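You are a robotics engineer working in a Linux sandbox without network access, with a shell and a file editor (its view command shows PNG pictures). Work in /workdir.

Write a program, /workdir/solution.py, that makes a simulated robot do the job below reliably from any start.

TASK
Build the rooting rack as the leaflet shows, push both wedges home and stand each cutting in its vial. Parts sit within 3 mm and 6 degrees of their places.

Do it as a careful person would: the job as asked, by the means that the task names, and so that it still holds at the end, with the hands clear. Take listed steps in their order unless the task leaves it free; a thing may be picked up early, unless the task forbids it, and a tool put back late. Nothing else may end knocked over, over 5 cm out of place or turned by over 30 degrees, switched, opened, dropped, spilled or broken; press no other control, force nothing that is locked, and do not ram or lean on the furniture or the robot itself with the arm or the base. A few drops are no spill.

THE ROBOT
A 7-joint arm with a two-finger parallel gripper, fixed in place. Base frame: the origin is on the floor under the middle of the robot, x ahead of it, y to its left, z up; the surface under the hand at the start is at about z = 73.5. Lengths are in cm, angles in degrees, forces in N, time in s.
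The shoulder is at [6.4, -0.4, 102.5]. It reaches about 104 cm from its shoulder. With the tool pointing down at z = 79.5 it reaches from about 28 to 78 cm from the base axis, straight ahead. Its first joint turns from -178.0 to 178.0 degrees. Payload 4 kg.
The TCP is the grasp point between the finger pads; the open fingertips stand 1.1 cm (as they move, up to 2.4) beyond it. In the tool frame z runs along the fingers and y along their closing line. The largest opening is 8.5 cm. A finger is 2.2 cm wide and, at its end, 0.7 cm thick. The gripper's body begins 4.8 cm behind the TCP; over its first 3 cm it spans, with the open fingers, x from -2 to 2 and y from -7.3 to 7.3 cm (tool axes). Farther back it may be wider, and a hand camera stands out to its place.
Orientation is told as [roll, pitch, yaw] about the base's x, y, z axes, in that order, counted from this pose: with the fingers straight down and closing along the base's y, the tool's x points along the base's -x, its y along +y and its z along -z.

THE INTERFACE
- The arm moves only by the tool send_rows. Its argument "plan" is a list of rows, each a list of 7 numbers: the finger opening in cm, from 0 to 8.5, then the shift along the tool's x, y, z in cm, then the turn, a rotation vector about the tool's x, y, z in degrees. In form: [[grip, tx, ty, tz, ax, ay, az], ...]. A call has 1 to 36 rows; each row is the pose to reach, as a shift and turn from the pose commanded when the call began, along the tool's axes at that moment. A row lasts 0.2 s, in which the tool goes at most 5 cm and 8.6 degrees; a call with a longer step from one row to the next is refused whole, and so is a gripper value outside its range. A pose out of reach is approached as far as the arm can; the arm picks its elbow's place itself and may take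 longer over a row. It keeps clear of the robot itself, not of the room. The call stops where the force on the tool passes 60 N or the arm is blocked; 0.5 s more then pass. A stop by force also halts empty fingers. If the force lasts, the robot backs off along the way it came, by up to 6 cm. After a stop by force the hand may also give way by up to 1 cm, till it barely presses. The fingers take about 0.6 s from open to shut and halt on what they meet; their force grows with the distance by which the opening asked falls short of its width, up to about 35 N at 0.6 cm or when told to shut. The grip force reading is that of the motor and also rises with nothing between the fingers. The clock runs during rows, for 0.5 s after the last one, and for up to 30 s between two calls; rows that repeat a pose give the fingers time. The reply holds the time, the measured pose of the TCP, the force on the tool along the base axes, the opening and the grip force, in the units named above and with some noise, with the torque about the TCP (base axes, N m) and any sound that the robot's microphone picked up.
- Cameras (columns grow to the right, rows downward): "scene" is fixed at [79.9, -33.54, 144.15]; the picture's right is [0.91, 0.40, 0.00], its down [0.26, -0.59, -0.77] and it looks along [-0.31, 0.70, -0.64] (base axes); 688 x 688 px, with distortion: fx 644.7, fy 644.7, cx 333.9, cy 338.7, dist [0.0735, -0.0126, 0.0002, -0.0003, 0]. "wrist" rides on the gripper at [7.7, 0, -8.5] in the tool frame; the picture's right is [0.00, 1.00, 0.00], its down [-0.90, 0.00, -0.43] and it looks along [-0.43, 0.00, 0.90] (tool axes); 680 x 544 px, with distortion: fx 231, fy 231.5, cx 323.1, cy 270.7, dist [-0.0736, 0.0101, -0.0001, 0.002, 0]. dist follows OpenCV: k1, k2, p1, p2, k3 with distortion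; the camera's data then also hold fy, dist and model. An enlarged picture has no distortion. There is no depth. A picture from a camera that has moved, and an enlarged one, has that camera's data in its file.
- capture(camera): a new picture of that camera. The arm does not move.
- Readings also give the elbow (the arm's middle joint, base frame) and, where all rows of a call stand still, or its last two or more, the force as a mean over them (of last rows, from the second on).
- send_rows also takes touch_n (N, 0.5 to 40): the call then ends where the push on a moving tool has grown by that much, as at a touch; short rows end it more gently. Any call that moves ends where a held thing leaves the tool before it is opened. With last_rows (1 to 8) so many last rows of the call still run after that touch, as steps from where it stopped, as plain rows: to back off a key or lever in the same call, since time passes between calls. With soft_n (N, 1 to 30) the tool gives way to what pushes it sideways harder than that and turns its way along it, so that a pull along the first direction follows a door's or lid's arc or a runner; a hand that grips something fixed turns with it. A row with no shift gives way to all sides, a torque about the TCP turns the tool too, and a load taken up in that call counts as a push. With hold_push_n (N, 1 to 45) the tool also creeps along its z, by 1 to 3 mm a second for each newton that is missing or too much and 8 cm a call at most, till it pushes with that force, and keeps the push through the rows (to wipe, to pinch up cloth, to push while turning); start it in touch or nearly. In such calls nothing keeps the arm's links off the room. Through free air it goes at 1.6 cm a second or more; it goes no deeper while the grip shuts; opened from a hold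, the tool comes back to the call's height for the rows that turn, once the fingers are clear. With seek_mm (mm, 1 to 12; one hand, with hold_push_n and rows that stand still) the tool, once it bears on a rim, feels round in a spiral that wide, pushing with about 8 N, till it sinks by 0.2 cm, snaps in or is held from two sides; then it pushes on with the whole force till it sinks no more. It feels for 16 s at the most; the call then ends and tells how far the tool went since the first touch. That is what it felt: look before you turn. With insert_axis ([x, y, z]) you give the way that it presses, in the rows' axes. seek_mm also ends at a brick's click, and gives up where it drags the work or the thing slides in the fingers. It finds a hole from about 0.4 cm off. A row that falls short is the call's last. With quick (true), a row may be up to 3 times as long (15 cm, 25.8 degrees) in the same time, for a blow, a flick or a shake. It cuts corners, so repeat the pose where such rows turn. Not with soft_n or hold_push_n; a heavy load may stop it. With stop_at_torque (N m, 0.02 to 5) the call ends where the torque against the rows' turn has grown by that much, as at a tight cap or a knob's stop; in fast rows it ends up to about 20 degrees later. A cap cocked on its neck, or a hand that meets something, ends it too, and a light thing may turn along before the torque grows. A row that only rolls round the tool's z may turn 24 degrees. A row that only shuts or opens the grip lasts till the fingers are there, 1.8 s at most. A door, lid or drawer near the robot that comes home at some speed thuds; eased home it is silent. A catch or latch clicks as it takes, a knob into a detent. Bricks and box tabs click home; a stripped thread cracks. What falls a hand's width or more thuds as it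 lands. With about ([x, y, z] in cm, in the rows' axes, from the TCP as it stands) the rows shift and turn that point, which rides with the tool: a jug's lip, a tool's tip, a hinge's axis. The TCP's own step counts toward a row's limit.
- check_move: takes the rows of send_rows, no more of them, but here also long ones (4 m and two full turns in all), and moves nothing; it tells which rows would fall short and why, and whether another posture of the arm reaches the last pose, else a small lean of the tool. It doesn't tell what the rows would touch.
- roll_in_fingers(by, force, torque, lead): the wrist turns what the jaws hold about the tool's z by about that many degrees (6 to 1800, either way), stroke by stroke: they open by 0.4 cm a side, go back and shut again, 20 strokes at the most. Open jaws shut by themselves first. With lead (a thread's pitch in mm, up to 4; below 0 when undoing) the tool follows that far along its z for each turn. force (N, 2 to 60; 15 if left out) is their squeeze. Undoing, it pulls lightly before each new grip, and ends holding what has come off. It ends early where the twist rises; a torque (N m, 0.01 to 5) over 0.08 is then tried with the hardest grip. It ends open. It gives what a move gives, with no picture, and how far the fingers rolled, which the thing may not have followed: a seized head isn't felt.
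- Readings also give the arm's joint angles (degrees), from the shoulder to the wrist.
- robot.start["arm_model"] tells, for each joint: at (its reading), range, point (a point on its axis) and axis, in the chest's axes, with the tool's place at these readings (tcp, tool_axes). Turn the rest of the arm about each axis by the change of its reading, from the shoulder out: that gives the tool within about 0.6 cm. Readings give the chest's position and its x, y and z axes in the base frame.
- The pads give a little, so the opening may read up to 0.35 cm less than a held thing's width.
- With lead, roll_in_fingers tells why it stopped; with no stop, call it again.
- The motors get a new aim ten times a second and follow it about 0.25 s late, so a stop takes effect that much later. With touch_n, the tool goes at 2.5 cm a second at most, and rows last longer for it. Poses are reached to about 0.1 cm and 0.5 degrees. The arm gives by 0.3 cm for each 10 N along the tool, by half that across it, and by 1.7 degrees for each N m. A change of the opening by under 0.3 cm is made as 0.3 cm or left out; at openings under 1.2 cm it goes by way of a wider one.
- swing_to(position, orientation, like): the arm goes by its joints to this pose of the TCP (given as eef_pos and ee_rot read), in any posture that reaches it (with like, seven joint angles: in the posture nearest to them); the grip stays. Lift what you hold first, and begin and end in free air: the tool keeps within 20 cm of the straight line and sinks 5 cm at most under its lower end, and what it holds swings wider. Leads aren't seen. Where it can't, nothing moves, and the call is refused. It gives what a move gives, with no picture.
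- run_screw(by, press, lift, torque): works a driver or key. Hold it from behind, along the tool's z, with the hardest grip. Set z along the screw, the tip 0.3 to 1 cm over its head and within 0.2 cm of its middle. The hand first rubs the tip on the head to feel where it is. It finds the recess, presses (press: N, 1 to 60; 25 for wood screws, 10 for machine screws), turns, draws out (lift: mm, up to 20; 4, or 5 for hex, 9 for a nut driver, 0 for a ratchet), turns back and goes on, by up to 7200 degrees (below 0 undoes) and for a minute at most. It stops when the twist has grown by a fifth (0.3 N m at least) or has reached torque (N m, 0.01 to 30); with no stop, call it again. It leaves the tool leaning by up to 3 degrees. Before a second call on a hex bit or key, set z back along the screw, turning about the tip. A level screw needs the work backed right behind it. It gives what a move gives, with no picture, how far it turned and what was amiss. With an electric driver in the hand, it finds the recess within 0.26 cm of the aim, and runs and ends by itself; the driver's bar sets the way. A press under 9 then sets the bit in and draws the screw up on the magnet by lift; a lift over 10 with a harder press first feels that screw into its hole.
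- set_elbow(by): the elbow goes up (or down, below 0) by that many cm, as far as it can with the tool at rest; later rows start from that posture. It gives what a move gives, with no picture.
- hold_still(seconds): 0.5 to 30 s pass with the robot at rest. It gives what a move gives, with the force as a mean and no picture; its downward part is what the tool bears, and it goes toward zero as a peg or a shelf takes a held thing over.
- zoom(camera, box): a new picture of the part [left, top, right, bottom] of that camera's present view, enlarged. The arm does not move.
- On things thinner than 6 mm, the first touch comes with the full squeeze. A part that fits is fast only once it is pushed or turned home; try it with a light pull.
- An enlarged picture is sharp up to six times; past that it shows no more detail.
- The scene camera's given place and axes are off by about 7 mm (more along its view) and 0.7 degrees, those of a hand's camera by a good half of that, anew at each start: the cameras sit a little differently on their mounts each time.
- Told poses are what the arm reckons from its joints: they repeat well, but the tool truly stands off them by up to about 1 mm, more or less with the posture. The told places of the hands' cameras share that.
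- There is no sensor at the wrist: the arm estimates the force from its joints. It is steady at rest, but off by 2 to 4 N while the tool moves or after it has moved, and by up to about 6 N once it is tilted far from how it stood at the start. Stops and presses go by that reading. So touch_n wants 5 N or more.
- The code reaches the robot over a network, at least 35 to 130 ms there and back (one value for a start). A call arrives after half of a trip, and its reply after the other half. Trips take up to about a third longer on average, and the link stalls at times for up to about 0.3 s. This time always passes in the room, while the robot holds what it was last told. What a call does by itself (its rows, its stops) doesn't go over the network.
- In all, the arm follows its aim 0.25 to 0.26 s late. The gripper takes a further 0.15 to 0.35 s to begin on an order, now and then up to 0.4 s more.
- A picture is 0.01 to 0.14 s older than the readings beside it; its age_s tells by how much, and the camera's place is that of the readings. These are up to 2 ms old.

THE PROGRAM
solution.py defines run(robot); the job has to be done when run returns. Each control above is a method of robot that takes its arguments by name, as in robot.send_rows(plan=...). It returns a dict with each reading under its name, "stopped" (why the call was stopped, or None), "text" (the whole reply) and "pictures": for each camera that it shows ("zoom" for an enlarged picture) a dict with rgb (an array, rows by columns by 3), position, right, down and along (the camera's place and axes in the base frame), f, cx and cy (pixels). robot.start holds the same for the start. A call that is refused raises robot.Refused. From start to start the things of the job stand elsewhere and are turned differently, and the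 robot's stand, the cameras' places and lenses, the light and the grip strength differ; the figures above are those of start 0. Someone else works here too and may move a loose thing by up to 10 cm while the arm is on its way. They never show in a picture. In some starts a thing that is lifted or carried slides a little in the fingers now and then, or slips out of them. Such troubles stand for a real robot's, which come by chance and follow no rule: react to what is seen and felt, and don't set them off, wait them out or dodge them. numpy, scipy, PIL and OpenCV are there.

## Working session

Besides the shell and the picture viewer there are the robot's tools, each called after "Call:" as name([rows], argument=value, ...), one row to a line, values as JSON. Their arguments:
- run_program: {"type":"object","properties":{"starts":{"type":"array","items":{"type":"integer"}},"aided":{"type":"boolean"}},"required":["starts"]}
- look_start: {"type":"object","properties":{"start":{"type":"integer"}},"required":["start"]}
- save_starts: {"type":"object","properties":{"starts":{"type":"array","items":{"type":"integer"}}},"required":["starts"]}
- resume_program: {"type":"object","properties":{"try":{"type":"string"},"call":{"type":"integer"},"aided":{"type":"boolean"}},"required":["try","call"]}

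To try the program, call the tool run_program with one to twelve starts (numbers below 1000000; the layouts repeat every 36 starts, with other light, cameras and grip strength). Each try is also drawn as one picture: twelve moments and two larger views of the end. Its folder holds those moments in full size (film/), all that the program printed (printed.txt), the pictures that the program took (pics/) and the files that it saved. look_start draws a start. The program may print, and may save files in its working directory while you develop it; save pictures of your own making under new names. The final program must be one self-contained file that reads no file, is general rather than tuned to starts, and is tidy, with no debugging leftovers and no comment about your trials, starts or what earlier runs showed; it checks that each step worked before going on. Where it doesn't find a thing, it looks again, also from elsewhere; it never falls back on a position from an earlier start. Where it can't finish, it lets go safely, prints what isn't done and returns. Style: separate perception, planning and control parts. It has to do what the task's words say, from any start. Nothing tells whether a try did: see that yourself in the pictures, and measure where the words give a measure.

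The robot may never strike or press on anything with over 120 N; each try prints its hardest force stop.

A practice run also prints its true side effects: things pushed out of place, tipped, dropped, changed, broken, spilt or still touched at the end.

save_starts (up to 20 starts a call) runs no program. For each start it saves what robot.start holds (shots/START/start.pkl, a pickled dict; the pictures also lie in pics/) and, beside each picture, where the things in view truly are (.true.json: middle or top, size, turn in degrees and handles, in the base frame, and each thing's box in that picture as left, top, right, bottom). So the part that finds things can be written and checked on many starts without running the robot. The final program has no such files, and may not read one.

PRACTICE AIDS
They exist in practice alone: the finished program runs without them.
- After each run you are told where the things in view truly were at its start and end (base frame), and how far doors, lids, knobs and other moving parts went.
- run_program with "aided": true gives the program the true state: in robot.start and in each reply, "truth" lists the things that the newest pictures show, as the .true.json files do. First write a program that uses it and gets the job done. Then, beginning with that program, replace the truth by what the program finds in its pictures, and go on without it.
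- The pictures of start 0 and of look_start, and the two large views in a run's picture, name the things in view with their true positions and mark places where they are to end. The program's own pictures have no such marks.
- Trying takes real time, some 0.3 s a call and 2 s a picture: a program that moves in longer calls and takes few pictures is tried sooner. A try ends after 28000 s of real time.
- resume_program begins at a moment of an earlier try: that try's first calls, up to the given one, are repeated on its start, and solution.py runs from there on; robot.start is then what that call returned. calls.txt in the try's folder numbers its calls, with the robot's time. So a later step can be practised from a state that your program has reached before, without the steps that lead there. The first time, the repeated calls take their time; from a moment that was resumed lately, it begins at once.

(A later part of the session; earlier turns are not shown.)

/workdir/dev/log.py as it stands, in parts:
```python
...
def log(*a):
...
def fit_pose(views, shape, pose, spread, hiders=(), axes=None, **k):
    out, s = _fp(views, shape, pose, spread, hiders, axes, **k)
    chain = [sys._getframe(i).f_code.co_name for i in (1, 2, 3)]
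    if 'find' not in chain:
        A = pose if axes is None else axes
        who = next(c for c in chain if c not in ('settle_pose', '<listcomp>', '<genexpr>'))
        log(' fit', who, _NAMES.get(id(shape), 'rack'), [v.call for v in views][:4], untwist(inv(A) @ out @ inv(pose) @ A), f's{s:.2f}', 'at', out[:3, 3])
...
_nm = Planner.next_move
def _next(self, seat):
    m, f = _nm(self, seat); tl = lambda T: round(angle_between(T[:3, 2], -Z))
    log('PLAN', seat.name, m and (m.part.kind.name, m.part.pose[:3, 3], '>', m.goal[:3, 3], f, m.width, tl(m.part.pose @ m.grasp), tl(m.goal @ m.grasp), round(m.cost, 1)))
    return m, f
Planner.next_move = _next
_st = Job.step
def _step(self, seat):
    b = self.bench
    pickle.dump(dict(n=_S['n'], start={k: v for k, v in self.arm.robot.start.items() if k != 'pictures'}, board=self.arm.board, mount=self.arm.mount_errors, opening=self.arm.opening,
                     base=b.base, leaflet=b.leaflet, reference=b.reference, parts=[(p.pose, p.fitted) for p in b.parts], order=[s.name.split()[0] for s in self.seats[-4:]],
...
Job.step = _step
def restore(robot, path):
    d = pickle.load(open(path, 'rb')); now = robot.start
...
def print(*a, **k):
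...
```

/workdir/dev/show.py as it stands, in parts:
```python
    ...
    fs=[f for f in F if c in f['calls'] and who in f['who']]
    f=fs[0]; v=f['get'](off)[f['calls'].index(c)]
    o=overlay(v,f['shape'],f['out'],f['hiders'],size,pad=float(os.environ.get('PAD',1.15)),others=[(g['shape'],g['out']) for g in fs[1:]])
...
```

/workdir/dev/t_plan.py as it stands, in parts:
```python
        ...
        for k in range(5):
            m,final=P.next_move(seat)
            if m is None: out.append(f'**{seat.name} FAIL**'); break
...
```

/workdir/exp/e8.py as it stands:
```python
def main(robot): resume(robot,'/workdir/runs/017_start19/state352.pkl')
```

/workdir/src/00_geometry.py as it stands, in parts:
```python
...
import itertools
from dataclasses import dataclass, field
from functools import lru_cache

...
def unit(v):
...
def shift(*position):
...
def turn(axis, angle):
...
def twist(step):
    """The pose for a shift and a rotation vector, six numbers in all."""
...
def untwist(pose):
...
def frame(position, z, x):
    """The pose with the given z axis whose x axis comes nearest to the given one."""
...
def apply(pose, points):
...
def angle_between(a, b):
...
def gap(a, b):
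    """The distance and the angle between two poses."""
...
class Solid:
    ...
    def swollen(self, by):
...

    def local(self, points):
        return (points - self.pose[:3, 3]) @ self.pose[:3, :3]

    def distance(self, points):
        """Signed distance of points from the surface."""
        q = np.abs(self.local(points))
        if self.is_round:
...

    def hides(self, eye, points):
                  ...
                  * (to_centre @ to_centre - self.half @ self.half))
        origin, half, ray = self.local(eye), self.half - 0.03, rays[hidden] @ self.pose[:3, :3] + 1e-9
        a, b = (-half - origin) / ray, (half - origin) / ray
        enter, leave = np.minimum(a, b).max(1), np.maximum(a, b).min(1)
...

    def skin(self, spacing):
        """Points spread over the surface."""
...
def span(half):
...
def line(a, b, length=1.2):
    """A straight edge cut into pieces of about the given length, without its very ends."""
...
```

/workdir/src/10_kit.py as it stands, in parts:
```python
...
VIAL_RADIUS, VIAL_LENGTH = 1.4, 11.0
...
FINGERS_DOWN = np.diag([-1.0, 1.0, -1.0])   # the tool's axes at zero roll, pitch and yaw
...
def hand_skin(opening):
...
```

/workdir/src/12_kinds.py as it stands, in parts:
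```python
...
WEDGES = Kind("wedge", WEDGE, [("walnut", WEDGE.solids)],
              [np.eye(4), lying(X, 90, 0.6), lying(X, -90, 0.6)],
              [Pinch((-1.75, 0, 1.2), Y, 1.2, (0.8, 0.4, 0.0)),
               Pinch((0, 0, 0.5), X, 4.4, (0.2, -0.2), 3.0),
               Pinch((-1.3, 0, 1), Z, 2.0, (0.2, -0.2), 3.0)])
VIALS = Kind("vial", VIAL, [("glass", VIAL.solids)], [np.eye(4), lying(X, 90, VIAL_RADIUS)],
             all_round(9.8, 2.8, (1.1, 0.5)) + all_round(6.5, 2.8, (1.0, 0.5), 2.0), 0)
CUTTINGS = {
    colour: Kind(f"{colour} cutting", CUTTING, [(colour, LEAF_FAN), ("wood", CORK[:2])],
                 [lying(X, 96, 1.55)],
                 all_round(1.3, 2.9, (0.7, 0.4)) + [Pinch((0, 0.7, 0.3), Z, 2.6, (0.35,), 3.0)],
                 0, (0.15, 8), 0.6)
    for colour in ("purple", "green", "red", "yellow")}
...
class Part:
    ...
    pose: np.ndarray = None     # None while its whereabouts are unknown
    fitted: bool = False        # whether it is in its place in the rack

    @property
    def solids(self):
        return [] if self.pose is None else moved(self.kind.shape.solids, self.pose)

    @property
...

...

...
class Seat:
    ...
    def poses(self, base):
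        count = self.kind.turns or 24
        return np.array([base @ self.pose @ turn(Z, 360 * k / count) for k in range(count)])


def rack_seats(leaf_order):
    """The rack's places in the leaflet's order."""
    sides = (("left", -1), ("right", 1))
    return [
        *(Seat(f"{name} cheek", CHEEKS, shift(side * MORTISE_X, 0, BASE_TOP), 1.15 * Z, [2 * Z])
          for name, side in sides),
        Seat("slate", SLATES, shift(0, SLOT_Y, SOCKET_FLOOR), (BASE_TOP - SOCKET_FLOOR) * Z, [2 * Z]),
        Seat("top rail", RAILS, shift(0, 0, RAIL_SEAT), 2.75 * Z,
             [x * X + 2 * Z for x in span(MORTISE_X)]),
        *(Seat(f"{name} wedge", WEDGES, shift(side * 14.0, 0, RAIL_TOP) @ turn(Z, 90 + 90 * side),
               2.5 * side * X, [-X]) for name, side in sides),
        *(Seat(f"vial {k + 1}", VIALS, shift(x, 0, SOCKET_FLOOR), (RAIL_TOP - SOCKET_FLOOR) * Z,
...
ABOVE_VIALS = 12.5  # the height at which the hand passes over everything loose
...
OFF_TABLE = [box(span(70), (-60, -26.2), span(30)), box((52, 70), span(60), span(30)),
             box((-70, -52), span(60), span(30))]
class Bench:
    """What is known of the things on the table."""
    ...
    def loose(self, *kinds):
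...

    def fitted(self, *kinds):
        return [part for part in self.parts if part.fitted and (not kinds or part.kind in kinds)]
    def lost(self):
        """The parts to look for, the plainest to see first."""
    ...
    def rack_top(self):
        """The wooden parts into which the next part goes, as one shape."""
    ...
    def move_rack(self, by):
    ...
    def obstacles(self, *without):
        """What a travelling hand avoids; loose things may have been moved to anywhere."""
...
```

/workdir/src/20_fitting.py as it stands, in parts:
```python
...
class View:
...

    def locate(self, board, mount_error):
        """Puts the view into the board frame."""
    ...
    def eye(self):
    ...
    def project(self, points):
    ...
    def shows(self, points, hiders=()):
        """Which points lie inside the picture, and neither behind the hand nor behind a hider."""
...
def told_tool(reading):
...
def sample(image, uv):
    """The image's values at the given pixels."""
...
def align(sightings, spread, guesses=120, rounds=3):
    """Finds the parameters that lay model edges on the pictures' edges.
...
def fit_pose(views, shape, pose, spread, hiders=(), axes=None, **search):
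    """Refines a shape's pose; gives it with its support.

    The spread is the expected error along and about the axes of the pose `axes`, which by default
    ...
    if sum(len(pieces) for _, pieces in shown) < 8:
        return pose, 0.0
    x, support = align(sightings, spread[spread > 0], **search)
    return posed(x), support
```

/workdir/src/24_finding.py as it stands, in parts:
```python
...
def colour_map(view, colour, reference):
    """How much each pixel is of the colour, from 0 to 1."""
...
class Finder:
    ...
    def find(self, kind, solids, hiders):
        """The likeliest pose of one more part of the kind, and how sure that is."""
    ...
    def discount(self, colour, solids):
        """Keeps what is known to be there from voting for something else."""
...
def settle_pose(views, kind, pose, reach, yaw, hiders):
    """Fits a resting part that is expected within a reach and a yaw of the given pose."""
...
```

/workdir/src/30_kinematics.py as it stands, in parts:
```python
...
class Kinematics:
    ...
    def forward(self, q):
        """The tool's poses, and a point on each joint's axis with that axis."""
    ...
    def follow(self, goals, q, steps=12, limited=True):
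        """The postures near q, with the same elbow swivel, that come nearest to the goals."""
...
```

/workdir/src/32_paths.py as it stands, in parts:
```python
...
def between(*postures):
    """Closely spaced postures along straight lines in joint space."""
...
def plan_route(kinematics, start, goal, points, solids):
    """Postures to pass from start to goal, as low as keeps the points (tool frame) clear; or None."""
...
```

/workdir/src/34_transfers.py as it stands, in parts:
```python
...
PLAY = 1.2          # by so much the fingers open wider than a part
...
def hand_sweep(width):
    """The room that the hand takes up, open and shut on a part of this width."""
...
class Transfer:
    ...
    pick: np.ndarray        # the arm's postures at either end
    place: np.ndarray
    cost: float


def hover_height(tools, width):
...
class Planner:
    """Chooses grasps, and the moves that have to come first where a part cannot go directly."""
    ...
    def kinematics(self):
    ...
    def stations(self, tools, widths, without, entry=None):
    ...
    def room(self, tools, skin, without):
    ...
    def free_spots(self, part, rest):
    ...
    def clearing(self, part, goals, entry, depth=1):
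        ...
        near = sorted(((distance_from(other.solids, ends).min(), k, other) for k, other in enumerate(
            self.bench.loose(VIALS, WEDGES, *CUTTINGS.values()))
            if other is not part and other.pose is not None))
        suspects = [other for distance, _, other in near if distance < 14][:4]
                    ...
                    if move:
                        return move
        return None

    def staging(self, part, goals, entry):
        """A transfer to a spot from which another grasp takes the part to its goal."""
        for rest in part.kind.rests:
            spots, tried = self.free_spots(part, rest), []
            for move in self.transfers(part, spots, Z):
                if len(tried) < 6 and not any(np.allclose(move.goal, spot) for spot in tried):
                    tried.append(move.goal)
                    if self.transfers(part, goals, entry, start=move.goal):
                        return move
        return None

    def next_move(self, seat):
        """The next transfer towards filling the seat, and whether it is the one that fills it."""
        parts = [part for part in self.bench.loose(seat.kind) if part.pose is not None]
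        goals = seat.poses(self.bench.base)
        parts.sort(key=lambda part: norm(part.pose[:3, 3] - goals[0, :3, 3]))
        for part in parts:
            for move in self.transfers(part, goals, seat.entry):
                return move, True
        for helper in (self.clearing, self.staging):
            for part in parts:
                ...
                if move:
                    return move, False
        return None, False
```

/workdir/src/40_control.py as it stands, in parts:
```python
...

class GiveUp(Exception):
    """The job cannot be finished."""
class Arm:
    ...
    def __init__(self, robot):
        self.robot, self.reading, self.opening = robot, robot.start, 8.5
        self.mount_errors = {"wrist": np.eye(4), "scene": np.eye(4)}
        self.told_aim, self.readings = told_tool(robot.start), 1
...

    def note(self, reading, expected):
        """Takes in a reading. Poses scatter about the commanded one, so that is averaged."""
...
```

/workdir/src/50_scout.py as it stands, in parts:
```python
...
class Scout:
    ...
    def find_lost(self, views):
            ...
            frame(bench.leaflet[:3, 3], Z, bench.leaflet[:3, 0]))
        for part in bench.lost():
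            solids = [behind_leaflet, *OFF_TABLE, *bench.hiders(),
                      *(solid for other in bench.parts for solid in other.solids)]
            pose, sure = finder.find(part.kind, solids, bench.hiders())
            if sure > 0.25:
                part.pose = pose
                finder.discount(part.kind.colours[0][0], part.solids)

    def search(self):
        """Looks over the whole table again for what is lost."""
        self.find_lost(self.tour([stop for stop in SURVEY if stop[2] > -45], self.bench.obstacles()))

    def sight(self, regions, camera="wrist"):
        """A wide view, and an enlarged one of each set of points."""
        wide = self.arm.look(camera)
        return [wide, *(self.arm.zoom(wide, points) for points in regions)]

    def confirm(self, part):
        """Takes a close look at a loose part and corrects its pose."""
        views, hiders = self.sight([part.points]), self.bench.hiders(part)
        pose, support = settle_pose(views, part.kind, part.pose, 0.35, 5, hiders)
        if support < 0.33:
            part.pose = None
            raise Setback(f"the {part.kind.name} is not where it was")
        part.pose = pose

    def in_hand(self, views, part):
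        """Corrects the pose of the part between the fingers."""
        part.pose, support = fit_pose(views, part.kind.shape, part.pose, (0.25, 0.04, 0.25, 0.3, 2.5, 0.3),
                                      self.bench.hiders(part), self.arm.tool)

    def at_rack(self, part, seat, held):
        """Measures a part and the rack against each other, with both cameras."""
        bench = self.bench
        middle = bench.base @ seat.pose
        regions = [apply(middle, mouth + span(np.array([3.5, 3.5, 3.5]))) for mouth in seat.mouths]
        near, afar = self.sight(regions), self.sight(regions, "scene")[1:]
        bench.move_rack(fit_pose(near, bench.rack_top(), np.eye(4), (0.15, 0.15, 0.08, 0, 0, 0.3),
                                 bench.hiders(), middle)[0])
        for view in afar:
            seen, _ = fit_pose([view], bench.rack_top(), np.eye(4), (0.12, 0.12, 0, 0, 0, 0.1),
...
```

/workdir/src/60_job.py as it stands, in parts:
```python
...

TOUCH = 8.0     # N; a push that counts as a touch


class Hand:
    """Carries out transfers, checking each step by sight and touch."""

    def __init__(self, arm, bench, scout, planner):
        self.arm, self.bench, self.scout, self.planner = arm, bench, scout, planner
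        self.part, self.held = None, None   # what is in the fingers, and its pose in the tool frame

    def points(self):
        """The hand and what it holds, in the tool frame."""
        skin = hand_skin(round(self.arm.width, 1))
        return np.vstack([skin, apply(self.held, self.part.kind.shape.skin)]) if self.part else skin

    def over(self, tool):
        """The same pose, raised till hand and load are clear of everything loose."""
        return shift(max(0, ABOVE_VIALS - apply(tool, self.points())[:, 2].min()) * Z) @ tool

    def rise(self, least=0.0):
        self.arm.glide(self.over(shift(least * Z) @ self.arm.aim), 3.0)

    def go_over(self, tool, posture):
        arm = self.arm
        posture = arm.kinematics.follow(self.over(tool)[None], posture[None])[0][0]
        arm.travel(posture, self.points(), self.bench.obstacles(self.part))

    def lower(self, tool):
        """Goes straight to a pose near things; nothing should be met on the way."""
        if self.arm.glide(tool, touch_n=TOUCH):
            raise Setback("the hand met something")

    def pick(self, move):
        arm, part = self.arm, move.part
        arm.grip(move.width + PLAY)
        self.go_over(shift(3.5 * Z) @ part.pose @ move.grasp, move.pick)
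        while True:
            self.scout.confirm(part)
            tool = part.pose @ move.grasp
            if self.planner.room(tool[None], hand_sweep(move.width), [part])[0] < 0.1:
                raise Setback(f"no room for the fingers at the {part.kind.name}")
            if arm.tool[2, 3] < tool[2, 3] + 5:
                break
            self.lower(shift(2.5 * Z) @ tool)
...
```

View /workdir/view/a.png

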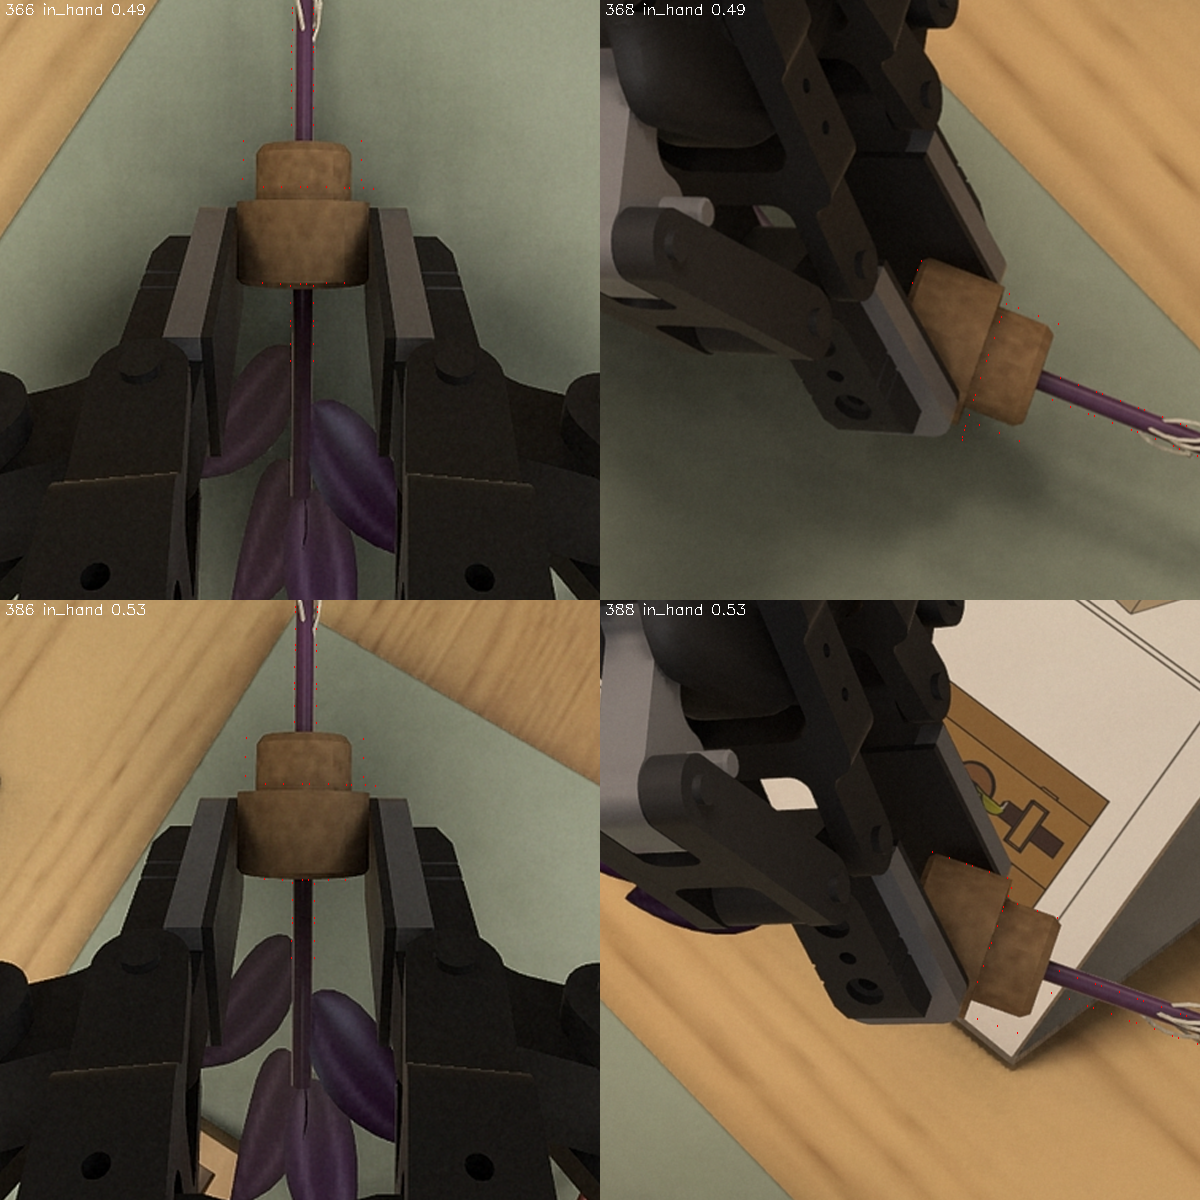

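```bash
cd /workdir; python3 - <<'E'
p='src/00_geometry.py'; s=open(p).read()
s=s.replace("from functools import lru_cache","from functools import cached_property, lru_cache")
s=s.replace("from dataclasses import dataclass, field","from dataclasses import dataclass, field, replace")
s=s.replace('''    def local(self, points):
        return (points - self.pose[:3, 3]) @ self.pose[:3, :3]
''','''    @cached_property
    def inverse(self):
        return inv(self.pose)
''')
s=s.replace("q = np.abs(self.local(points))","q = np.abs(apply(self.inverse, points))")
s=s.replace('''        origin, half, ray = self.local(eye), self.half - 0.03, rays[hidden] @ self.pose[:3, :3] + 1e-9
''','''        origin, half = apply(self.inverse, eye), self.half - 0.03
        ray = rays[hidden] @ self.inverse[:3, :3].T + 1e-9
''')
open(p,'w').write(s)

p='src/20_fitting.py'; s=open(p).read()
s=s.replace('''    """Refines a shape's pose; gives it with its support.
''','''    """Refines a shape's pose; gives it with its support, which is NaN if too little is in view.
''').replace("        return pose, 0.0\n    x, support = align(sightings","        return pose, np.nan\n    x, support = align(sightings")
open(p,'w').write(s)

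p='src/12_kinds.py'; s=open(p).read()
s=s.replace('''    fitted: bool = False        # whether it is in its place in the rack
''','''    fitted: bool = False        # whether it is in its place in the rack
    hints: tuple = ()           # poses near which it may be, while it is lost

    def lose(self, *hints):
        self.pose, self.hints = None, hints
''')
s=s.replace('''        return np.array([base @ self.pose @ turn(Z, 360 * k / count) for k in range(count)])
''','''        return np.array([base @ self.pose @ turn(Z, 360 * k / count) for k in range(count)])

    def miss(self, base, pose):
        """How far the middle of a part at this pose is from its place, and how far it is turned."""
        middle = self.kind.shape.skin.mean(0) * Z
        distance = norm(apply(pose, middle) - apply(base @ self.pose, middle))
        if self.kind.turns:
            return distance, min(gap(goal, pose)[1] for goal in self.poses(base))
        return distance, angle_between(pose[:3, 2], Z)

    def takes(self, base, pose):
        distance, angle = self.miss(base, pose)
        return distance < 0.3 and angle < 6
''')
s=s.replace('''    def fitted(self, *kinds):''','''    def known(self, *kinds):
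        return [part for part in self.loose(*kinds) if part.pose is not None]

    def fitted(self, *kinds):''')
open(p,'w').write(s)

p='src/24_finding.py'; s=open(p).read()
s+='''def colour_share(views, part, reference, hiders):
    """How much of the place where a part should be shows its colour; NaN if that is out of view."""
    colour, solids = part.kind.colours[0]
    points = apply(part.pose, np.vstack([solid.swollen(-0.3 * solid.half).skin(0.4) for solid in solids]))
    shares = np.concatenate([sample(colour_map(view, colour, reference), view.project(points))[
        view.shows(points, hiders)] for view in views])
    return shares.mean() if len(shares) > 0.6 * len(points) else np.nan


'''
open(p,'w').write(s)

p='src/34_transfers.py'; s=open(p).read()
s=s.replace('''    place: np.ndarray
    cost: float
''','''    place: np.ndarray
    cost: float
    seat: Seat = None       # None for a move that only puts the part somewhere else
''')
s=s.replace('''        """The next transfer towards filling the seat, and whether it is the one that fills it."""
        parts = [part for part in self.bench.loose(seat.kind) if part.pose is not None]
        goals = seat.poses(self.bench.base)
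''','''        """The next transfer towards filling the seat; None if there is none."""
        parts, goals = self.bench.known(seat.kind), seat.poses(self.bench.base)
''').replace("                return move, True\n","                return replace(move, seat=seat)\n").replace("                    return move, False\n        return None, False\n",'''                    return move
        return None

    def onward(self, move, goals, entry):
        """The best way on to one of the goals with the grasp that the hand has; None if none."""
        widths = np.full(len(goals), move.width)
        places, costs = self.stations(goals @ move.grasp, widths, [move.part], entry)
        best = np.argmin(costs + np.abs(places - self.arm.joints).max(1) / 100)
        return replace(move, goal=goals[best], place=places[best]) if costs[best] < np.inf else None

    def retreat(self, move):
        """A way of putting down the part in the hand; None if there is none."""
        spots = np.concatenate([self.free_spots(move.part, rest) for rest in move.part.kind.rests])
        return self.onward(replace(move, seat=None), spots, Z) if len(spots) else None
''')
s=s.replace('''            self.bench.loose(VIALS, WEDGES, *CUTTINGS.values()))
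            if other is not part and other.pose is not None))''','''            self.bench.known(VIALS, WEDGES, *CUTTINGS.values())) if other is not part))''')
open(p,'w').write(s)

p='src/40_control.py'; s=open(p).read()
s=s.replace('''class GiveUp(Exception):''','''class Slipped(Setback):
    """What the fingers held has left them."""


class GiveUp(Exception):''')
s=s.replace('''        self.robot, self.reading, self.opening = robot, robot.start, 8.5
''','''        self.robot, self.reading, self.opening, self.gripping = robot, robot.start, 8.5, False
''')
a=s.index('    @property\n    def force'); b=s.index('    def locate')
s=s[:a]+s[b:]
a=s.index('    def note(')
s=s[:a]+'''    def note(self, reading, expected, may_touch=False):
        """Takes in a reading; tells whether the move ended at a touch."""
        self.reading, stopped = reading, reading["stopped"]
        lag = untwist(inv(expected) @ told_tool(reading))  # poses scatter, so the aim is averaged
        self.readings = 1 if norm(lag[:3]) > 0.2 or norm(lag[3:]) > 1 else min(self.readings + 1, 6)
        self.told_aim = expected @ twist(lag / self.readings)
        if self.gripping and (self.width < self.opening + 0.12 or "left the tool" in str(stopped)):
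            self.gripping = False
            raise Slipped("it slipped out of the fingers")
        if stopped and not may_touch:
            raise Setback(f"the arm was {stopped}")
        return bool(stopped)

    def send(self, steps, **options):
        plan = [[float(self.opening), *map(float, step)] for step in steps]
        return self.note(self.robot.send_rows(plan=plan, **options),
                         self.told_aim @ twist(steps[-1]), "touch_n" in options)

    def trace(self, poses, stride=4.0, **options):
        """Takes the tool through closely spaced poses; tells whether it ended at a touch."""
        poses = list(poses)
        while poses:
            origin, steps = inv(self.aim), [np.zeros(6)]
            while poses and len(steps) < 30 and norm(steps[-1][3:]) < 130:
                step = untwist(origin @ poses.pop(0))
                change = step - steps[-1]
                count = int(max(norm(change[:3]) / stride, norm(change[3:]) / 8.2)) + 1
                steps += list(np.linspace(steps[-1], step, count + 1)[1:])
            if self.send(steps[1:], **options):
                return True
        return False

    def glide(self, goal, stride=2.0, **options):
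        """Moves in a straight line."""
        start = self.aim
        step = untwist(inv(start) @ goal)
        count = int(max(norm(step[:3]) / stride, norm(step[3:]) / 5)) + 1
        return self.trace([start @ twist(step * (k + 1) / count) for k in range(count)], **options)

    def grip(self, opening):
        self.opening, self.gripping = opening, False
        self.send([np.zeros(6)])

    def swing(self, posture):
        """Goes by the joints, in halves where the whole way is refused."""
        told = self.board @ self.kinematics.forward(posture[None])[0][0]
        angles = Rotation.from_matrix(told[:3, :3] @ FINGERS_DOWN).as_euler("xyz", degrees=True)
        try:
            self.note(self.robot.swing_to(position=told[:3, 3].tolist(), like=posture.tolist(),
                                          orientation=angles.tolist()), told)
        except self.robot.Refused:
            if np.abs(posture - self.joints).max() < 30:
                self.trace(self.kinematics.forward(between(self.joints, posture))[0])
            else:
                self.swing((self.joints + posture) / 2)
                self.swing(posture)

    def travel(self, posture, points, solids):
        """Takes the arm to a posture, keeping the points (tool frame) clear of the solids."""
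        route = plan_route(self.kinematics, self.joints, posture, points, solids)
        if route is None:
            raise NoWay("no free way for the arm")
        for stage in route:
            change = np.abs(stage - self.joints)
            if change[[0, 2, 4, 6]].max() > 20:
                self.swing(stage)
            elif change.max() > 0.5:
                self.trace(self.kinematics.forward(between(self.joints, stage))[0])


'''
open(p,'w').write(s)

p='src/50_scout.py'; s=open(p).read()
a=s.index('        for part in bench.lost():')
s=s[:a]+'''        for part in bench.lost():
            solids = [behind_leaflet, *OFF_TABLE, *bench.hiders(),
                      *(solid for other in bench.parts for solid in other.solids)]
            spread = 0.3, 0.3, 0.3, 4, 4, 4 if part.kind.turns else 0
            found = [finder.find(part.kind, solids, bench.hiders()),
                     *(fit_pose(views, part.kind.shape, hint, spread, bench.hiders())
                       for hint in part.hints)]
            pose, sure = max(found, key=lambda guess: np.nan_to_num(guess[1]))
            if sure > 0.25:
                part.pose = pose
                finder.discount(part.kind.colours[0][0], part.solids)

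    def review(self, views, parts):
        """Checks that loose parts are still where they were; tells whether all are."""
        for part in parts:
            hiders = self.bench.hiders(part)
            pose, support = settle_pose(views, part.kind, part.pose, 0.3, 4, hiders)
            share = colour_share(views, part, self.bench.reference, hiders)
            if share < 0.1 or gap(pose, part.pose)[0] > 1.0 and len(views) > 2:
                part.lose()
        return all(part.pose is not None for part in parts)

    def search(self):
        """Looks over the whole table again."""
        views = self.tour([stop for stop in SURVEY if stop[2] > -45], self.bench.obstacles())
        self.review(views, self.bench.known())
        self.find_lost(views)

    def sight(self, regions, camera="wrist"):
        """A wide view, and an enlarged one of each set of points."""
        wide = self.arm.look(camera)
        return [wide, *(self.arm.zoom(wide, points) for points in regions)]

    def check_around(self, view, part):
        """Makes sure that nothing near the hand has been moved, maybe into its way."""
        near = [other for other in self.bench.known() if other is not part
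                and norm((other.points.mean(0) - self.arm.tool[:3, 3])[:2]) < 20]
        if not self.review([view], near):
            raise Setback("something close by is not where it was")

    def confirm(self, part):
        """Takes a close look at a loose part and corrects its pose; gives the wide view."""
        views, hiders = self.sight([part.points]), self.bench.hiders(part)
        pose, support = best_fit(settle_pose(views, part.kind, part.pose, reach, yaw, hiders)
                                 for reach, yaw in ((0.3, 4), (1.0, 12)))
        if part.kind is VIALS and abs(pose[2, 2]) < 0.5:  # lying, its ends look much alike
            flipped = pose @ shift(VIAL_LENGTH * Z) @ turn(X, 180)
            pose, support = best_fit([(pose, support), settle_pose(views, VIALS, flipped, 0.2, 1, hiders)])
        distance, angle = gap(pose, part.pose)
        part.pose = pose
        if not support > 0.33 or colour_share(views, part, self.bench.reference, hiders) < 0.1:
            part.lose()
            raise Setback(f"the {part.kind.name} is not where it was")
        if distance > 1.0 or angle > 15:
            raise Setback(f"the {part.kind.name} lies otherwise than it seemed")
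        return views[0]

    def in_hand(self, views, move):
        """Measures how the part sits between the fingers, which flatten a soft one."""
        tool, part = self.arm.tool, move.part
        flat = tool @ np.diag([1, self.arm.width / move.width if part.kind.give else 1, 1, 1])
        pose, support = best_fit(
            fit_pose(views, part.kind.shape, flat @ inv(move.grasp), spread, self.bench.hiders(part), tool)
            for spread in ((0.2, 0.04, 0.2, 0.3, 2, 0.3), (0.7, 0.04, 0.7, 0.3, 9, 0.3)))
        move.grasp = inv(inv(flat) @ pose)
        move.grasp[:3, :3] = Rotation.from_matrix(move.grasp[:3, :3]).as_matrix()

    def at_rack(self, seat, part):
        """Corrects the rack's pose round a seat; gives the views of both cameras, aligned to it."""
        bench = self.bench
        middle = bench.base @ seat.pose
        regions = [apply(middle, mouth + span(np.array([3.5, 3.5, 3.5]))) for mouth in seat.mouths]
        near, afar = self.sight(regions), self.sight(regions, "scene")[1:]
        bench.move_rack(fit_pose(near, bench.rack_top(), np.eye(4), (0.15, 0.15, 0.08, 0, 0, 0.3),
                                 bench.hiders(), middle)[0])
        for view in afar:
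            seen, _ = fit_pose([view], bench.rack_top(), np.eye(4), (0.12, 0.12, 0, 0, 0, 0.1),
                               bench.hiders(), middle)
            view.camera = inv(seen) @ view.camera
        return near + afar

    def seated(self, seat, part):
        """Measures a part that has been let go at a seat; tells whether it sits in its place."""
        views, hiders = self.at_rack(seat, part), self.bench.hiders(part)
        spin = 1 if part.kind.turns else 0
        part.pose, support = best_fit(
            fit_pose(views, part.kind.shape, part.pose, np.multiply((0.1, 0.1, 0.12, 1, 1, spin), scale), hiders)
            for scale in (1, 4))
        return seat.takes(self.bench.base, part.pose)


'''
open(p,'w').write(s)
p='src/20_fitting.py'; s=open(p).read()
s+='''def best_fit(fits):
    """The first of several (pose, support), unless a later one is clearly better."""
    return max(enumerate(fits), key=lambda fit: np.nan_to_num(fit[1][1]) - 0.03 * bool(fit[0]))[1]


'''
open(p,'w').write(s)

p='src/60_job.py'; s=open(p).read()
a=s.index('class Hand:')
s=s[:a]+'''class Hand:
    """Carries out transfers, checking each step by sight and touch."""

    def __init__(self, arm, bench, scout, planner):
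        self.arm, self.bench, self.scout, self.planner = arm, bench, scout, planner
        self.move = None    # the transfer whose part is in the fingers

    @property
    def load(self):
        return [self.move.part] if self.move else []

    def points(self):
        """The hand and what it holds, in the tool frame."""
        held = [apply(inv(self.move.grasp), part.kind.shape.skin) for part in self.load]
        return np.vstack([hand_skin(round(self.arm.width, 1)), *held])

    def over(self, tool):
        """The same pose, raised till hand and load are clear of everything loose."""
        return shift(max(0, ABOVE_VIALS - apply(tool, self.points())[:, 2].min()) * Z) @ tool

    def rise(self):
        self.arm.glide(self.over(self.arm.aim), 3.0)

    def go_over(self, tool, posture):
        arm = self.arm
        posture = arm.kinematics.follow(self.over(tool)[None], posture[None])[0][0]
        arm.travel(posture, self.points(), self.bench.obstacles(*self.load))

    def lower(self, tool):
        """Goes straight to a pose near things; nothing should be met on the way."""
        if self.arm.glide(tool, touch_n=TOUCH):
            raise Setback("the hand met something")

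    def pick(self, move):
        arm, part = self.arm, move.part
        arm.grip(move.width + PLAY)
        self.go_over(shift(3.5 * Z) @ part.pose @ move.grasp, move.pick)
        self.scout.check_around(self.scout.confirm(part), part)
        while True:
            tool = part.pose @ move.grasp
            if self.planner.room(tool[None], hand_sweep(move.width), [part])[0] < 0.1:
                raise Setback(f"no room for the fingers at the {part.kind.name}")
            if arm.tool[2, 3] < tool[2, 3] + 5:
                break
            self.lower(shift(2.5 * Z) @ tool)
            self.scout.confirm(part)
        self.lower(tool)
        arm.grip(max(0, move.width - SQUEEZE))
        if not (arm.width > arm.opening + 0.15 and -0.3 < move.width - arm.width < 0.3 + part.kind.give):
            arm.grip(move.width + PLAY)
            raise Setback(f"the {part.kind.name} was not gripped")
        self.move, arm.gripping = move, True
        part.lose(part.pose)
        arm.glide(shift(1.5 * Z) @ arm.aim, 0.5)
        self.rise()

    def let_go(self):
        arm, move = self.arm, self.move
        move.part.pose, self.move = arm.tool @ inv(move.grasp), None
        arm.grip(move.width + PLAY)
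        arm.glide(arm.aim @ shift(0, 0, -3), 1.0)

    def inspect(self):
        """Looks at the load with both cameras, since it may have slid; gives how far it has."""
        move, before = self.move, self.move.grasp
        region = [apply(self.arm.tool @ inv(before), move.part.kind.shape.skin)]
        near = self.scout.sight(region)
        self.scout.in_hand(near + self.scout.sight(region, "scene")[1:], move)
        self.scout.check_around(near[0], move.part)
        return gap(before, move.grasp)

    def set_down(self):
        arm, move = self.arm, self.move
        self.go_over(move.goal @ move.grasp, move.place)
        self.inspect()
        self.lower(shift(1.0 * Z) @ move.goal @ move.grasp)
        arm.glide(shift(-0.1 * Z) @ move.goal @ move.grasp, 0.2, touch_n=6)
        self.let_go()
        move.part.pose = move.goal
        self.rise()

    def fit(self):
        """Takes the load to its seat, slides it in, and lets go once it is seen to be in."""
        arm, bench, move = self.arm, self.bench, self.move
        seat, part, length = move.seat, move.part, norm(move.seat.entry)
        place, out = inv(bench.base) @ move.goal, unit(seat.entry)

        def tool_at(distance):
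            return bench.base @ shift(distance * out) @ place @ move.grasp

        self.go_over(shift(0.2 * Z) @ tool_at(length + 0.8), move.place)
        distance, angle = self.inspect()
        self.lower(shift(0.2 * Z) @ tool_at(length + 0.8))
        part.hints += (move.goal,)
        for _ in range(8):
            self.scout.in_hand(self.scout.at_rack(seat, part), move)
            left = (inv(bench.base) @ arm.tool @ inv(move.grasp) - place)[:3, 3] @ out
            if left < (0.45 if out[2] else 0.12):
                break
            to_go = [min(left + 0.4, length + 0.3)]
            arm.glide(tool_at(to_go[0]), 0.5)
            while to_go[-1] > -0.08:
                to_go.append(to_go[-1] - (0.4 if 1.6 < to_go[-1] < length - 0.5 else 0.12))
            arm.trace([tool_at(max(distance, -0.08)) for distance in to_go[1:]], touch_n=6)
        else:
            arm.glide(tool_at(length + 0.8), 0.5)
            raise Setback(f"the {part.kind.name} would not go in")
        self.let_go()
        if not self.scout.seated(seat, part):
            print("not seated", seat.miss(bench.base, part.pose))
        part.pose, part.fitted, seat.part = bench.base @ place, True, part
        self.rise()


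# ==================================================================================================
# The job
# ==================================================================================================

class Job:
    def __init__(self, robot):
        self.arm, self.bench, self.seats = Arm(robot), Bench(), []
        self.scout = Scout(self.arm, self.bench)
        self.planner = Planner(self.arm, self.bench)
        self.hand = Hand(self.arm, self.bench, self.scout, self.planner)

    def step(self, seat):
        """Makes one transfer towards filling the seat."""
        if not self.hand.move:
            if self.bench.lost():
                self.scout.search()
            move = self.planner.next_move(seat)
            if move is None:
                raise GiveUp(f"no way to reach the {seat.name}")
            self.hand.pick(move)
        if self.hand.move.seat:
            self.hand.fit()
        else:
            self.hand.set_down()

    def fill(self, seat):
        for _ in range(8):
            try:
                self.step(seat)
            except Setback as setback:
                print(f"{seat.name}: {setback}")
                if not self.arm.gripping:
                    self.hand.move = None
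                self.hand.rise()
            if seat.part:
                return
        raise GiveUp(f"the {seat.name} could not be fitted")

    def run(self):
        self.seats = rack_seats(self.scout.survey())
        for seat in self.seats:
            self.fill(seat)


def run(robot):
    Job(robot).run()


'''
s=s.replace("TOUCH = 8.0     # N; a push that counts as a touch\n","TOUCH = 8.0     # N; a push that counts as a touch\nSQUEEZE = 1.0   # by so much the opening asked falls short of a part's width\n")
open(p,'w').write(s)

p='dev/log.py'; s=open(p).read()
s=s.replace("m, f = _nm(self, seat); tl","m = _nm(self, seat); f = m and bool(m.seat); tl").replace("    return m, f\n","    return m\n")
s=s.replace("'<listcomp>', '<genexpr>'))","'<listcomp>', '<genexpr>', 'best_fit', '<lambda>'))").replace("for i in (1, 2, 3)]","for i in (1, 2, 3, 4, 5)]")
s=s.replace("def restore(",'''_cs = colour_share
def colour_share(views, part, *a):
    r = _cs(views, part, *a); log(' share', sys._getframe(1).f_code.co_name, part.kind.name, round(float(r), 2)); return r
_se = Scout.seated
def _seated(self, seat, part):
    r = _se(self, seat, part); log('SEATED', seat.name, r, np.array(seat.miss(self.bench.base, part.pose))); return r
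Scout.seated = _seated
def restore(''')
s=s.replace("    b = self.bench\n    pickle.dump(","    b = self.bench\n    if not self.hand.move: pickle.dump(")
open(p,'w').write(s)
p='dev/t_plan.py'; s=open(p).read()
s=s.replace("m,final=P.next_move(seat)","m=P.next_move(seat); final=m and m.seat")
open(p,'w').write(s)
E
cat > dev/brief.sh <<'E'
#!/bin/bash
# key lines of runs' logs
for r in "$@"; do echo "== $r"; grep -E '^#[0-9]+ (PRINT|REFUSED)|heard|SEATED.*False|left the tool' runs/$r/log.txt | cut -c1-${W:-170}; done
E
chmod +x dev/brief.sh; dev/build.sh dev/log.py exp/e8.py
```

```text
(no output)
```

Call:
resume_program(try="017_start19", call=352)

```text
start 19: the program ran to its end; ended at 498 s after 105 calls; force stops 0; side effects: none; picture: runs/021_start19/film.png
truly, at the start (base frame, cm): side cheek middle [60.6, -37.9, 79.6], turned -135.0 degrees; locking wedge middle [61.2, -33.8, 75.4], turned -68.0 degrees; side cheek middle [28.7, -69.8, 79.6], turned -135.0 degrees; locking wedge middle [32.9, -48.2, 75.4], turned 32.0 degrees; top rail middle [31.2, -40.4, 76.1], turned -135.0 degrees; rooting vial middle [47.3, -18.3, 79.9], turned 71.0 degrees; tradescantia cutting middle [21.0, -79.4, 75.8], turned 166.0 degrees; rooting vial middle [49.1, -28.6, 79.9], turned -73.0 degrees; pothos cutting middle [43.2, -41.6, 75.8], turned 139.0 degrees; rooting vial middle [66.0, -16.3, 79.9], turned 20.0 degrees; coleus cutting middle [11.3, -67.8, 75.8], turned -43.0 degrees; rooting vial middle [55.9, -52.2, 79.9], turned 132.0 degrees; philodendron cutting middle [5.7, -63.7, 75.8], turned 155.0 degrees; slate sign middle [69.0, -30.9, 76.8], turned -135.0 degrees; work board middle [38.5, -47.7, 76.6], turned -135.0 degrees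; rooting rack base middle [43.6, -52.8, 75.4], turned -135.0 degrees
truly, at the end (base frame, cm): side cheek middle [53.3, -43.1, 80.2], turned -135.0 degrees; locking wedge middle [53.5, -42.9, 84.4], turned -135.0 degrees; side cheek middle [33.8, -62.6, 80.2], turned -135.0 degrees; locking wedge middle [33.7, -62.8, 84.4], turned 45.0 degrees; top rail middle [43.6, -52.8, 82.9], turned -135.0 degrees; rooting vial middle [41.3, -55.1, 80.7], turned 80.0 degrees; tradescantia cutting middle [50.4, -46.2, 87.8], turned 70.0 degrees; rooting vial middle [45.8, -50.6, 80.7], turned -60.0 degrees; pothos cutting middle [45.8, -50.6, 87.7], turned 63.0 degrees; rooting vial middle [36.7, -59.7, 80.7], turned -55.0 degrees; coleus cutting middle [11.3, -67.8, 75.8], turned -48.0 degrees; rooting vial middle [50.4, -46.1, 80.7], turned 101.0 degrees; philodendron cutting middle [5.7, -63.7, 75.8], turned 155.0 degrees; slate sign middle [41.1, -50.4, 77.2], turned -135.0 degrees; rooting rack base middle [43.6, -52.8, 75.4], turned -135.0 degrees; work board middle [38.4, -47.7, 76.6], turned -135.0 degrees
not seated (np.float64(0.32266727424724756), np.float64(0.522618060638967))
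not seated (np.float64(0.30135524654324447), np.float64(4.131688777180749))
Traceback (most recent call last):
  File "solution.py", line 1849, in run
    try: main(_Spy(robot))
         ~~~~^^^^^^^^^^^^^
  File "solution.py", line 1858, in main
    def main(robot): resume(robot,'/workdir/runs/017_start19/state352.pkl')
                     ~~~~~~^^^^^^^^^^^^^^^^^^^^^^^^^^^^^^^^^^^^^^^^^^^^^^^^
  File "solution.py", line 1857, in resume
    if not seat.part: job.fill(seat)
                      ~~~~~~~~^^^^^^
  File "solution.py", line 1742, in fill
    self.step(seat)
    ~~~~~~~~~^^^^^^
  File "solution.py", line 1821, in _step
    return _st(self, seat)
  File "solution.py", line 1732, in step
    raise GiveUp(f"no way to reach the {seat.name}")
<run_path>.GiveUp: no way to reach the red cutting

calls 454 real 113 t 497.8
```

```bash
cd /workdir; cat runs/021_start19/log.txt | grep '^#' | grep -v '  send_\|  swing' | cut -c1-150 | head -90
```

```text
#352 STEP purple cutting real 0
#352 PLAN purple cutting ('purple cutting', array([36.36,  3.76,  1.52]), '>', array([-9.6,  0. , 11.8]), True, np.float64(2.9), 33, 60, np.float64(5.
#358  fit confirm CUTTING [357, 358] [ 0.06  0.04 -0.05  0.    0.37  0.15] s0.74 at [36.33  3.7   1.48]
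#358  fit confirm CUTTING [357, 358] [ 0.06  0.04 -0.05  0.    0.35  0.15] s0.74 at [36.33  3.7   1.48]
#358  share confirm purple cutting 0.78
#358  fit review CUTTING [357] [-0.  0.  0.  0. -0. -0.] snan at [ 31.77 -12.08   1.77]
#358  share review red cutting nan
#361  fit confirm CUTTING [360, 361] [ 0.03 -0.01 -0.04  0.    0.06  0.03] s0.74 at [36.3   3.69  1.44]
#361  fit confirm CUTTING [360, 361] [ 0.04  0.   -0.03  0.   -0.63  0.21] s0.73 at [36.29  3.68  1.44]
#361  share confirm purple cutting 0.8
#366 REFUSED swing_to it found no way there; nothing moved
#373  fit in_hand CUTTING [370, 371, 373] [-0.01  0.07  0.05 -0.13 -0.71 -0.01] s0.81 at [-9.66  0.02 17.6 ]
#373  fit in_hand CUTTING [370, 371, 373] [-0.04  0.07  0.08 -0.14 -0.28  0.01] s0.81 at [-9.67  0.05 17.6 ]
#373  fit review CUTTING [370] [ 0.  0.  0. -0.  0. -0.] snan at [-5.98 -8.12  1.65]
#373  share review green cutting nan
#378  fit at_rack rack [375, 376] [-0.02 -0.25 -0.14  0.    0.    0.6 ] s0.60 at [-0.02 -0.15 -0.14]
#378  fit at_rack rack [378] [ 0.13  0.12  0.    0.    0.   -0.02] s0.61 at [0.13 0.12 0.  ]
#378  fit in_hand CUTTING [375, 376, 378] [ 0.18 -0.05 -0.17  0.13  0.37 -0.05] s0.86 at [-9.45 -0.18 17.55]
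#378  fit in_hand CUTTING [375, 376, 378] [ 0.21 -0.05 -0.22  0.13 -0.23 -0.06] s0.86 at [-9.45 -0.22 17.57]
#384  fit at_rack rack [381, 382] [ 0.   -0.06  0.02  0.    0.    0.16] s0.62 at [ 0.   -0.04  0.02]
#384  fit at_rack rack [384] [ 0.16  0.15  0.    0.    0.   -0.13] s0.68 at [0.16 0.13 0.  ]
#384  fit in_hand CUTTING [381, 382, 384] [-0.    0.02 -0.08 -0.06  0.02  0.06] s0.79 at [-9.61 -0.28 11.69]
#384  fit in_hand CUTTING [381, 382, 384] [-0.16  0.01  0.14 -0.05 -1.26  0.04] s0.77 at [-9.69  0.04 11.75]
#390  fit at_rack rack [387, 388] [-0.02  0.    0.01  0.    0.    0.04] s0.63 at [-0.02  0.01  0.01]
#390  fit at_rack rack [390] [ 0.15  0.1   0.    0.    0.   -0.1 ] s0.71 at [0.15 0.09 0.  ]
#390  fit seated CUTTING [387, 388, 390] [-0.03 -0.24 -0.14  0.31  0.29  0.  ] s0.77 at [-9.66 -0.04 11.55]
#390  fit seated CUTTING [387, 388, 390] [-0.02 -0.25 -0.14  0.28  0.27  0.  ] s0.77 at [-9.66 -0.03 11.55]
#390 SEATED purple cutting False [0.32 0.52]
#390 PRINT not seated (np.float64(0.32266727424724756), np.float64(0.522618060638967))
#391 STEP green cutting real 42
#391 PLAN green cutting ('green cutting', array([-5.98, -8.12,  1.65]), '>', array([ 18.24, -19.29,   1.55]), False, np.float64(2.9), 15, 15, np.float
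#397  fit confirm CUTTING [396, 397] [-0.02 -0.01 -0.04  0.    0.63  0.27] s0.71 at [-5.96 -8.11  1.61]
#397  fit confirm CUTTING [396, 397] [-0.02 -0.01 -0.04  0.    0.63  0.26] s0.71 at [-5.96 -8.11  1.61]
#397  share confirm green cutting 0.86
#400  fit confirm CUTTING [399, 400] [ 0.02 -0.01 -0.06 -0.   -0.04 -0.46] s0.69 at [-5.98 -8.1   1.55]
#400  fit confirm CUTTING [399, 400] [ 0.02 -0.01 -0.07 -0.   -0.04 -0.46] s0.70 at [-5.98 -8.1   1.55]
#400  share confirm green cutting 0.83
#409  fit in_hand CUTTING [406, 407, 409] [-0.06  0.02  0.08  0.05  0.   -0.41] s0.66 at [ 18.37 -19.33  14.  ]
#409  fit in_hand CUTTING [406, 407, 409] [-0.13  0.01  0.17  0.04  0.09 -0.26] s0.68 at [ 18.43 -19.35  13.91]
#409  fit review CUTTING [406] [ 0.02 -0.08 -0.01 -0.    2.23  0.44] s0.85 at [ 31.8  -12.16   1.79]
#409  share review red cutting nan
#409  fit review CUTTING [406] [ 0.  0. -0. -0. -0.  0.] snan at [ 36.12 -18.51   1.66]
#409  share review yellow cutting 0.2
#414 STEP green cutting real 70
#414 PLAN green cutting ('green cutting', array([ 18.24, -19.29,   1.55]), '>', array([-3.24, -0.22, 11.69]), True, np.float64(2.9), 36, 60, np.float6
#420  fit confirm CUTTING [419, 420] [0.19 0.11 0.07 0.   0.03 0.11] s0.75 at [ 18.02 -19.29   1.62]
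#420  fit confirm CUTTING [419, 420] [0.2  0.12 0.01 0.   4.15 0.26] s0.79 at [ 18.   -19.29   1.62]
#420  share confirm green cutting 0.77
#420  fit review CUTTING [419] [-0.07 -0.04 -0.05 -0.    1.4   1.79] s0.83 at [ 31.7  -12.15   1.74]
#420  share review red cutting 0.4
#420  fit review CUTTING [419] [ 0.03 -0.03 -0.05  0.    2.02  2.39] s0.86 at [ 36.06 -18.46   1.64]
#420  share review yellow cutting 0.65
#423  fit confirm CUTTING [422, 423] [ 0.01  0.    0.04  0.    0.34 -0.21] s0.76 at [ 18.   -19.29   1.66]
#423  fit confirm CUTTING [422, 423] [ 0.    0.    0.04  0.    0.35 -0.39] s0.77 at [ 18.   -19.29   1.66]
#423  share confirm green cutting 0.48
#428 REFUSED swing_to it found no way there; nothing moved
#429 REFUSED swing_to it found no way there; nothing moved
#436  fit in_hand CUTTING [433, 434, 436] [ 0.01 -0.02  0.01 -0.06  0.29 -0.1 ] s0.72 at [-3.18 -0.18 17.58]
#436  fit in_hand CUTTING [433, 434, 436] [-0.23 -0.   -0.01  0.02  4.93  0.12] s0.76 at [-3.19 -0.14 17.53]
#441  fit at_rack rack [438, 439] [ 0.01 -0.03  0.18  0.    0.    0.  ] s0.65 at [ 0.01 -0.03  0.18]
#441  fit at_rack rack [441] [ 0.28 -0.    0.    0.    0.   -0.14] s0.62 at [ 0.28 -0.    0.  ]
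#441  fit in_hand CUTTING [438, 439, 441] [-0.08  0.04  0.02 -0.05 -0.16  0.16] s0.63 at [-3.16 -0.21 17.45]
#441  fit in_hand CUTTING [438, 439, 441] [ 0.31  0.04 -0.08  0.01 -5.4   0.14] s0.67 at [-3.13 -0.3  17.7 ]
#447  fit at_rack rack [444, 445] [-0.03  0.02  0.06  0.    0.   -0.01] s0.61 at [-0.03  0.02  0.06]
#447  fit at_rack rack [447] [ 0.33 -0.07  0.    0.    0.   -0.04] s0.69 at [ 0.33 -0.07  0.  ]
#447  fit in_hand CUTTING [444, 445, 447] [ 0.01 -0.02  0.05  0.04  0.65 -0.01] s0.62 at [-3.33 -0.19 11.85]
#447  fit in_hand CUTTING [444, 445, 447] [-0.4  -0.02  0.26  0.03  4.99  0.08] s0.70 at [-3.36 -0.06 11.52]
#453  fit at_rack rack [450, 451] [ 0.05  0.03 -0.03  0.    0.    0.02] s0.65 at [ 0.05  0.03 -0.03]
#453  fit at_rack rack [453] [ 0.03 -0.08  0.    0.    0.   -0.04] s0.57 at [ 0.03 -0.08  0.  ]
#453  fit seated CUTTING [450, 451, 453] [-0.06 -0.13  0.1   0.89 -0.04 -0.  ] s0.70 at [-3.34  0.07 11.63]
#453  fit seated CUTTING [450, 451, 453] [-0.06 -0.11  0.11  1.34  0.04 -0.  ] s0.69 at [-3.33  0.06 11.64]
#453 SEATED green cutting False [0.3  4.13]
#453 PRINT not seated (np.float64(0.30135524654324447), np.float64(4.131688777180749))
#454 STEP red cutting real 110
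#454 PLAN red cutting None
#454 PRINT Traceback (most recent call last):
#454 PRINT calls 454 real 113 t 497.8
```

```bash
cd /workdir; sed -i 's/f=fs\[0\];/fs=fs[::-1] if who else fs; f=fs[0];/' dev/show.py; SZ=500 PAD=0.75 COLS=3 dev/py dev/show.py 021_start19 439:in_hand 441:in_hand 445:in_hand 447:in_hand 451:seated 453:seated
```

```text
(no output)
```

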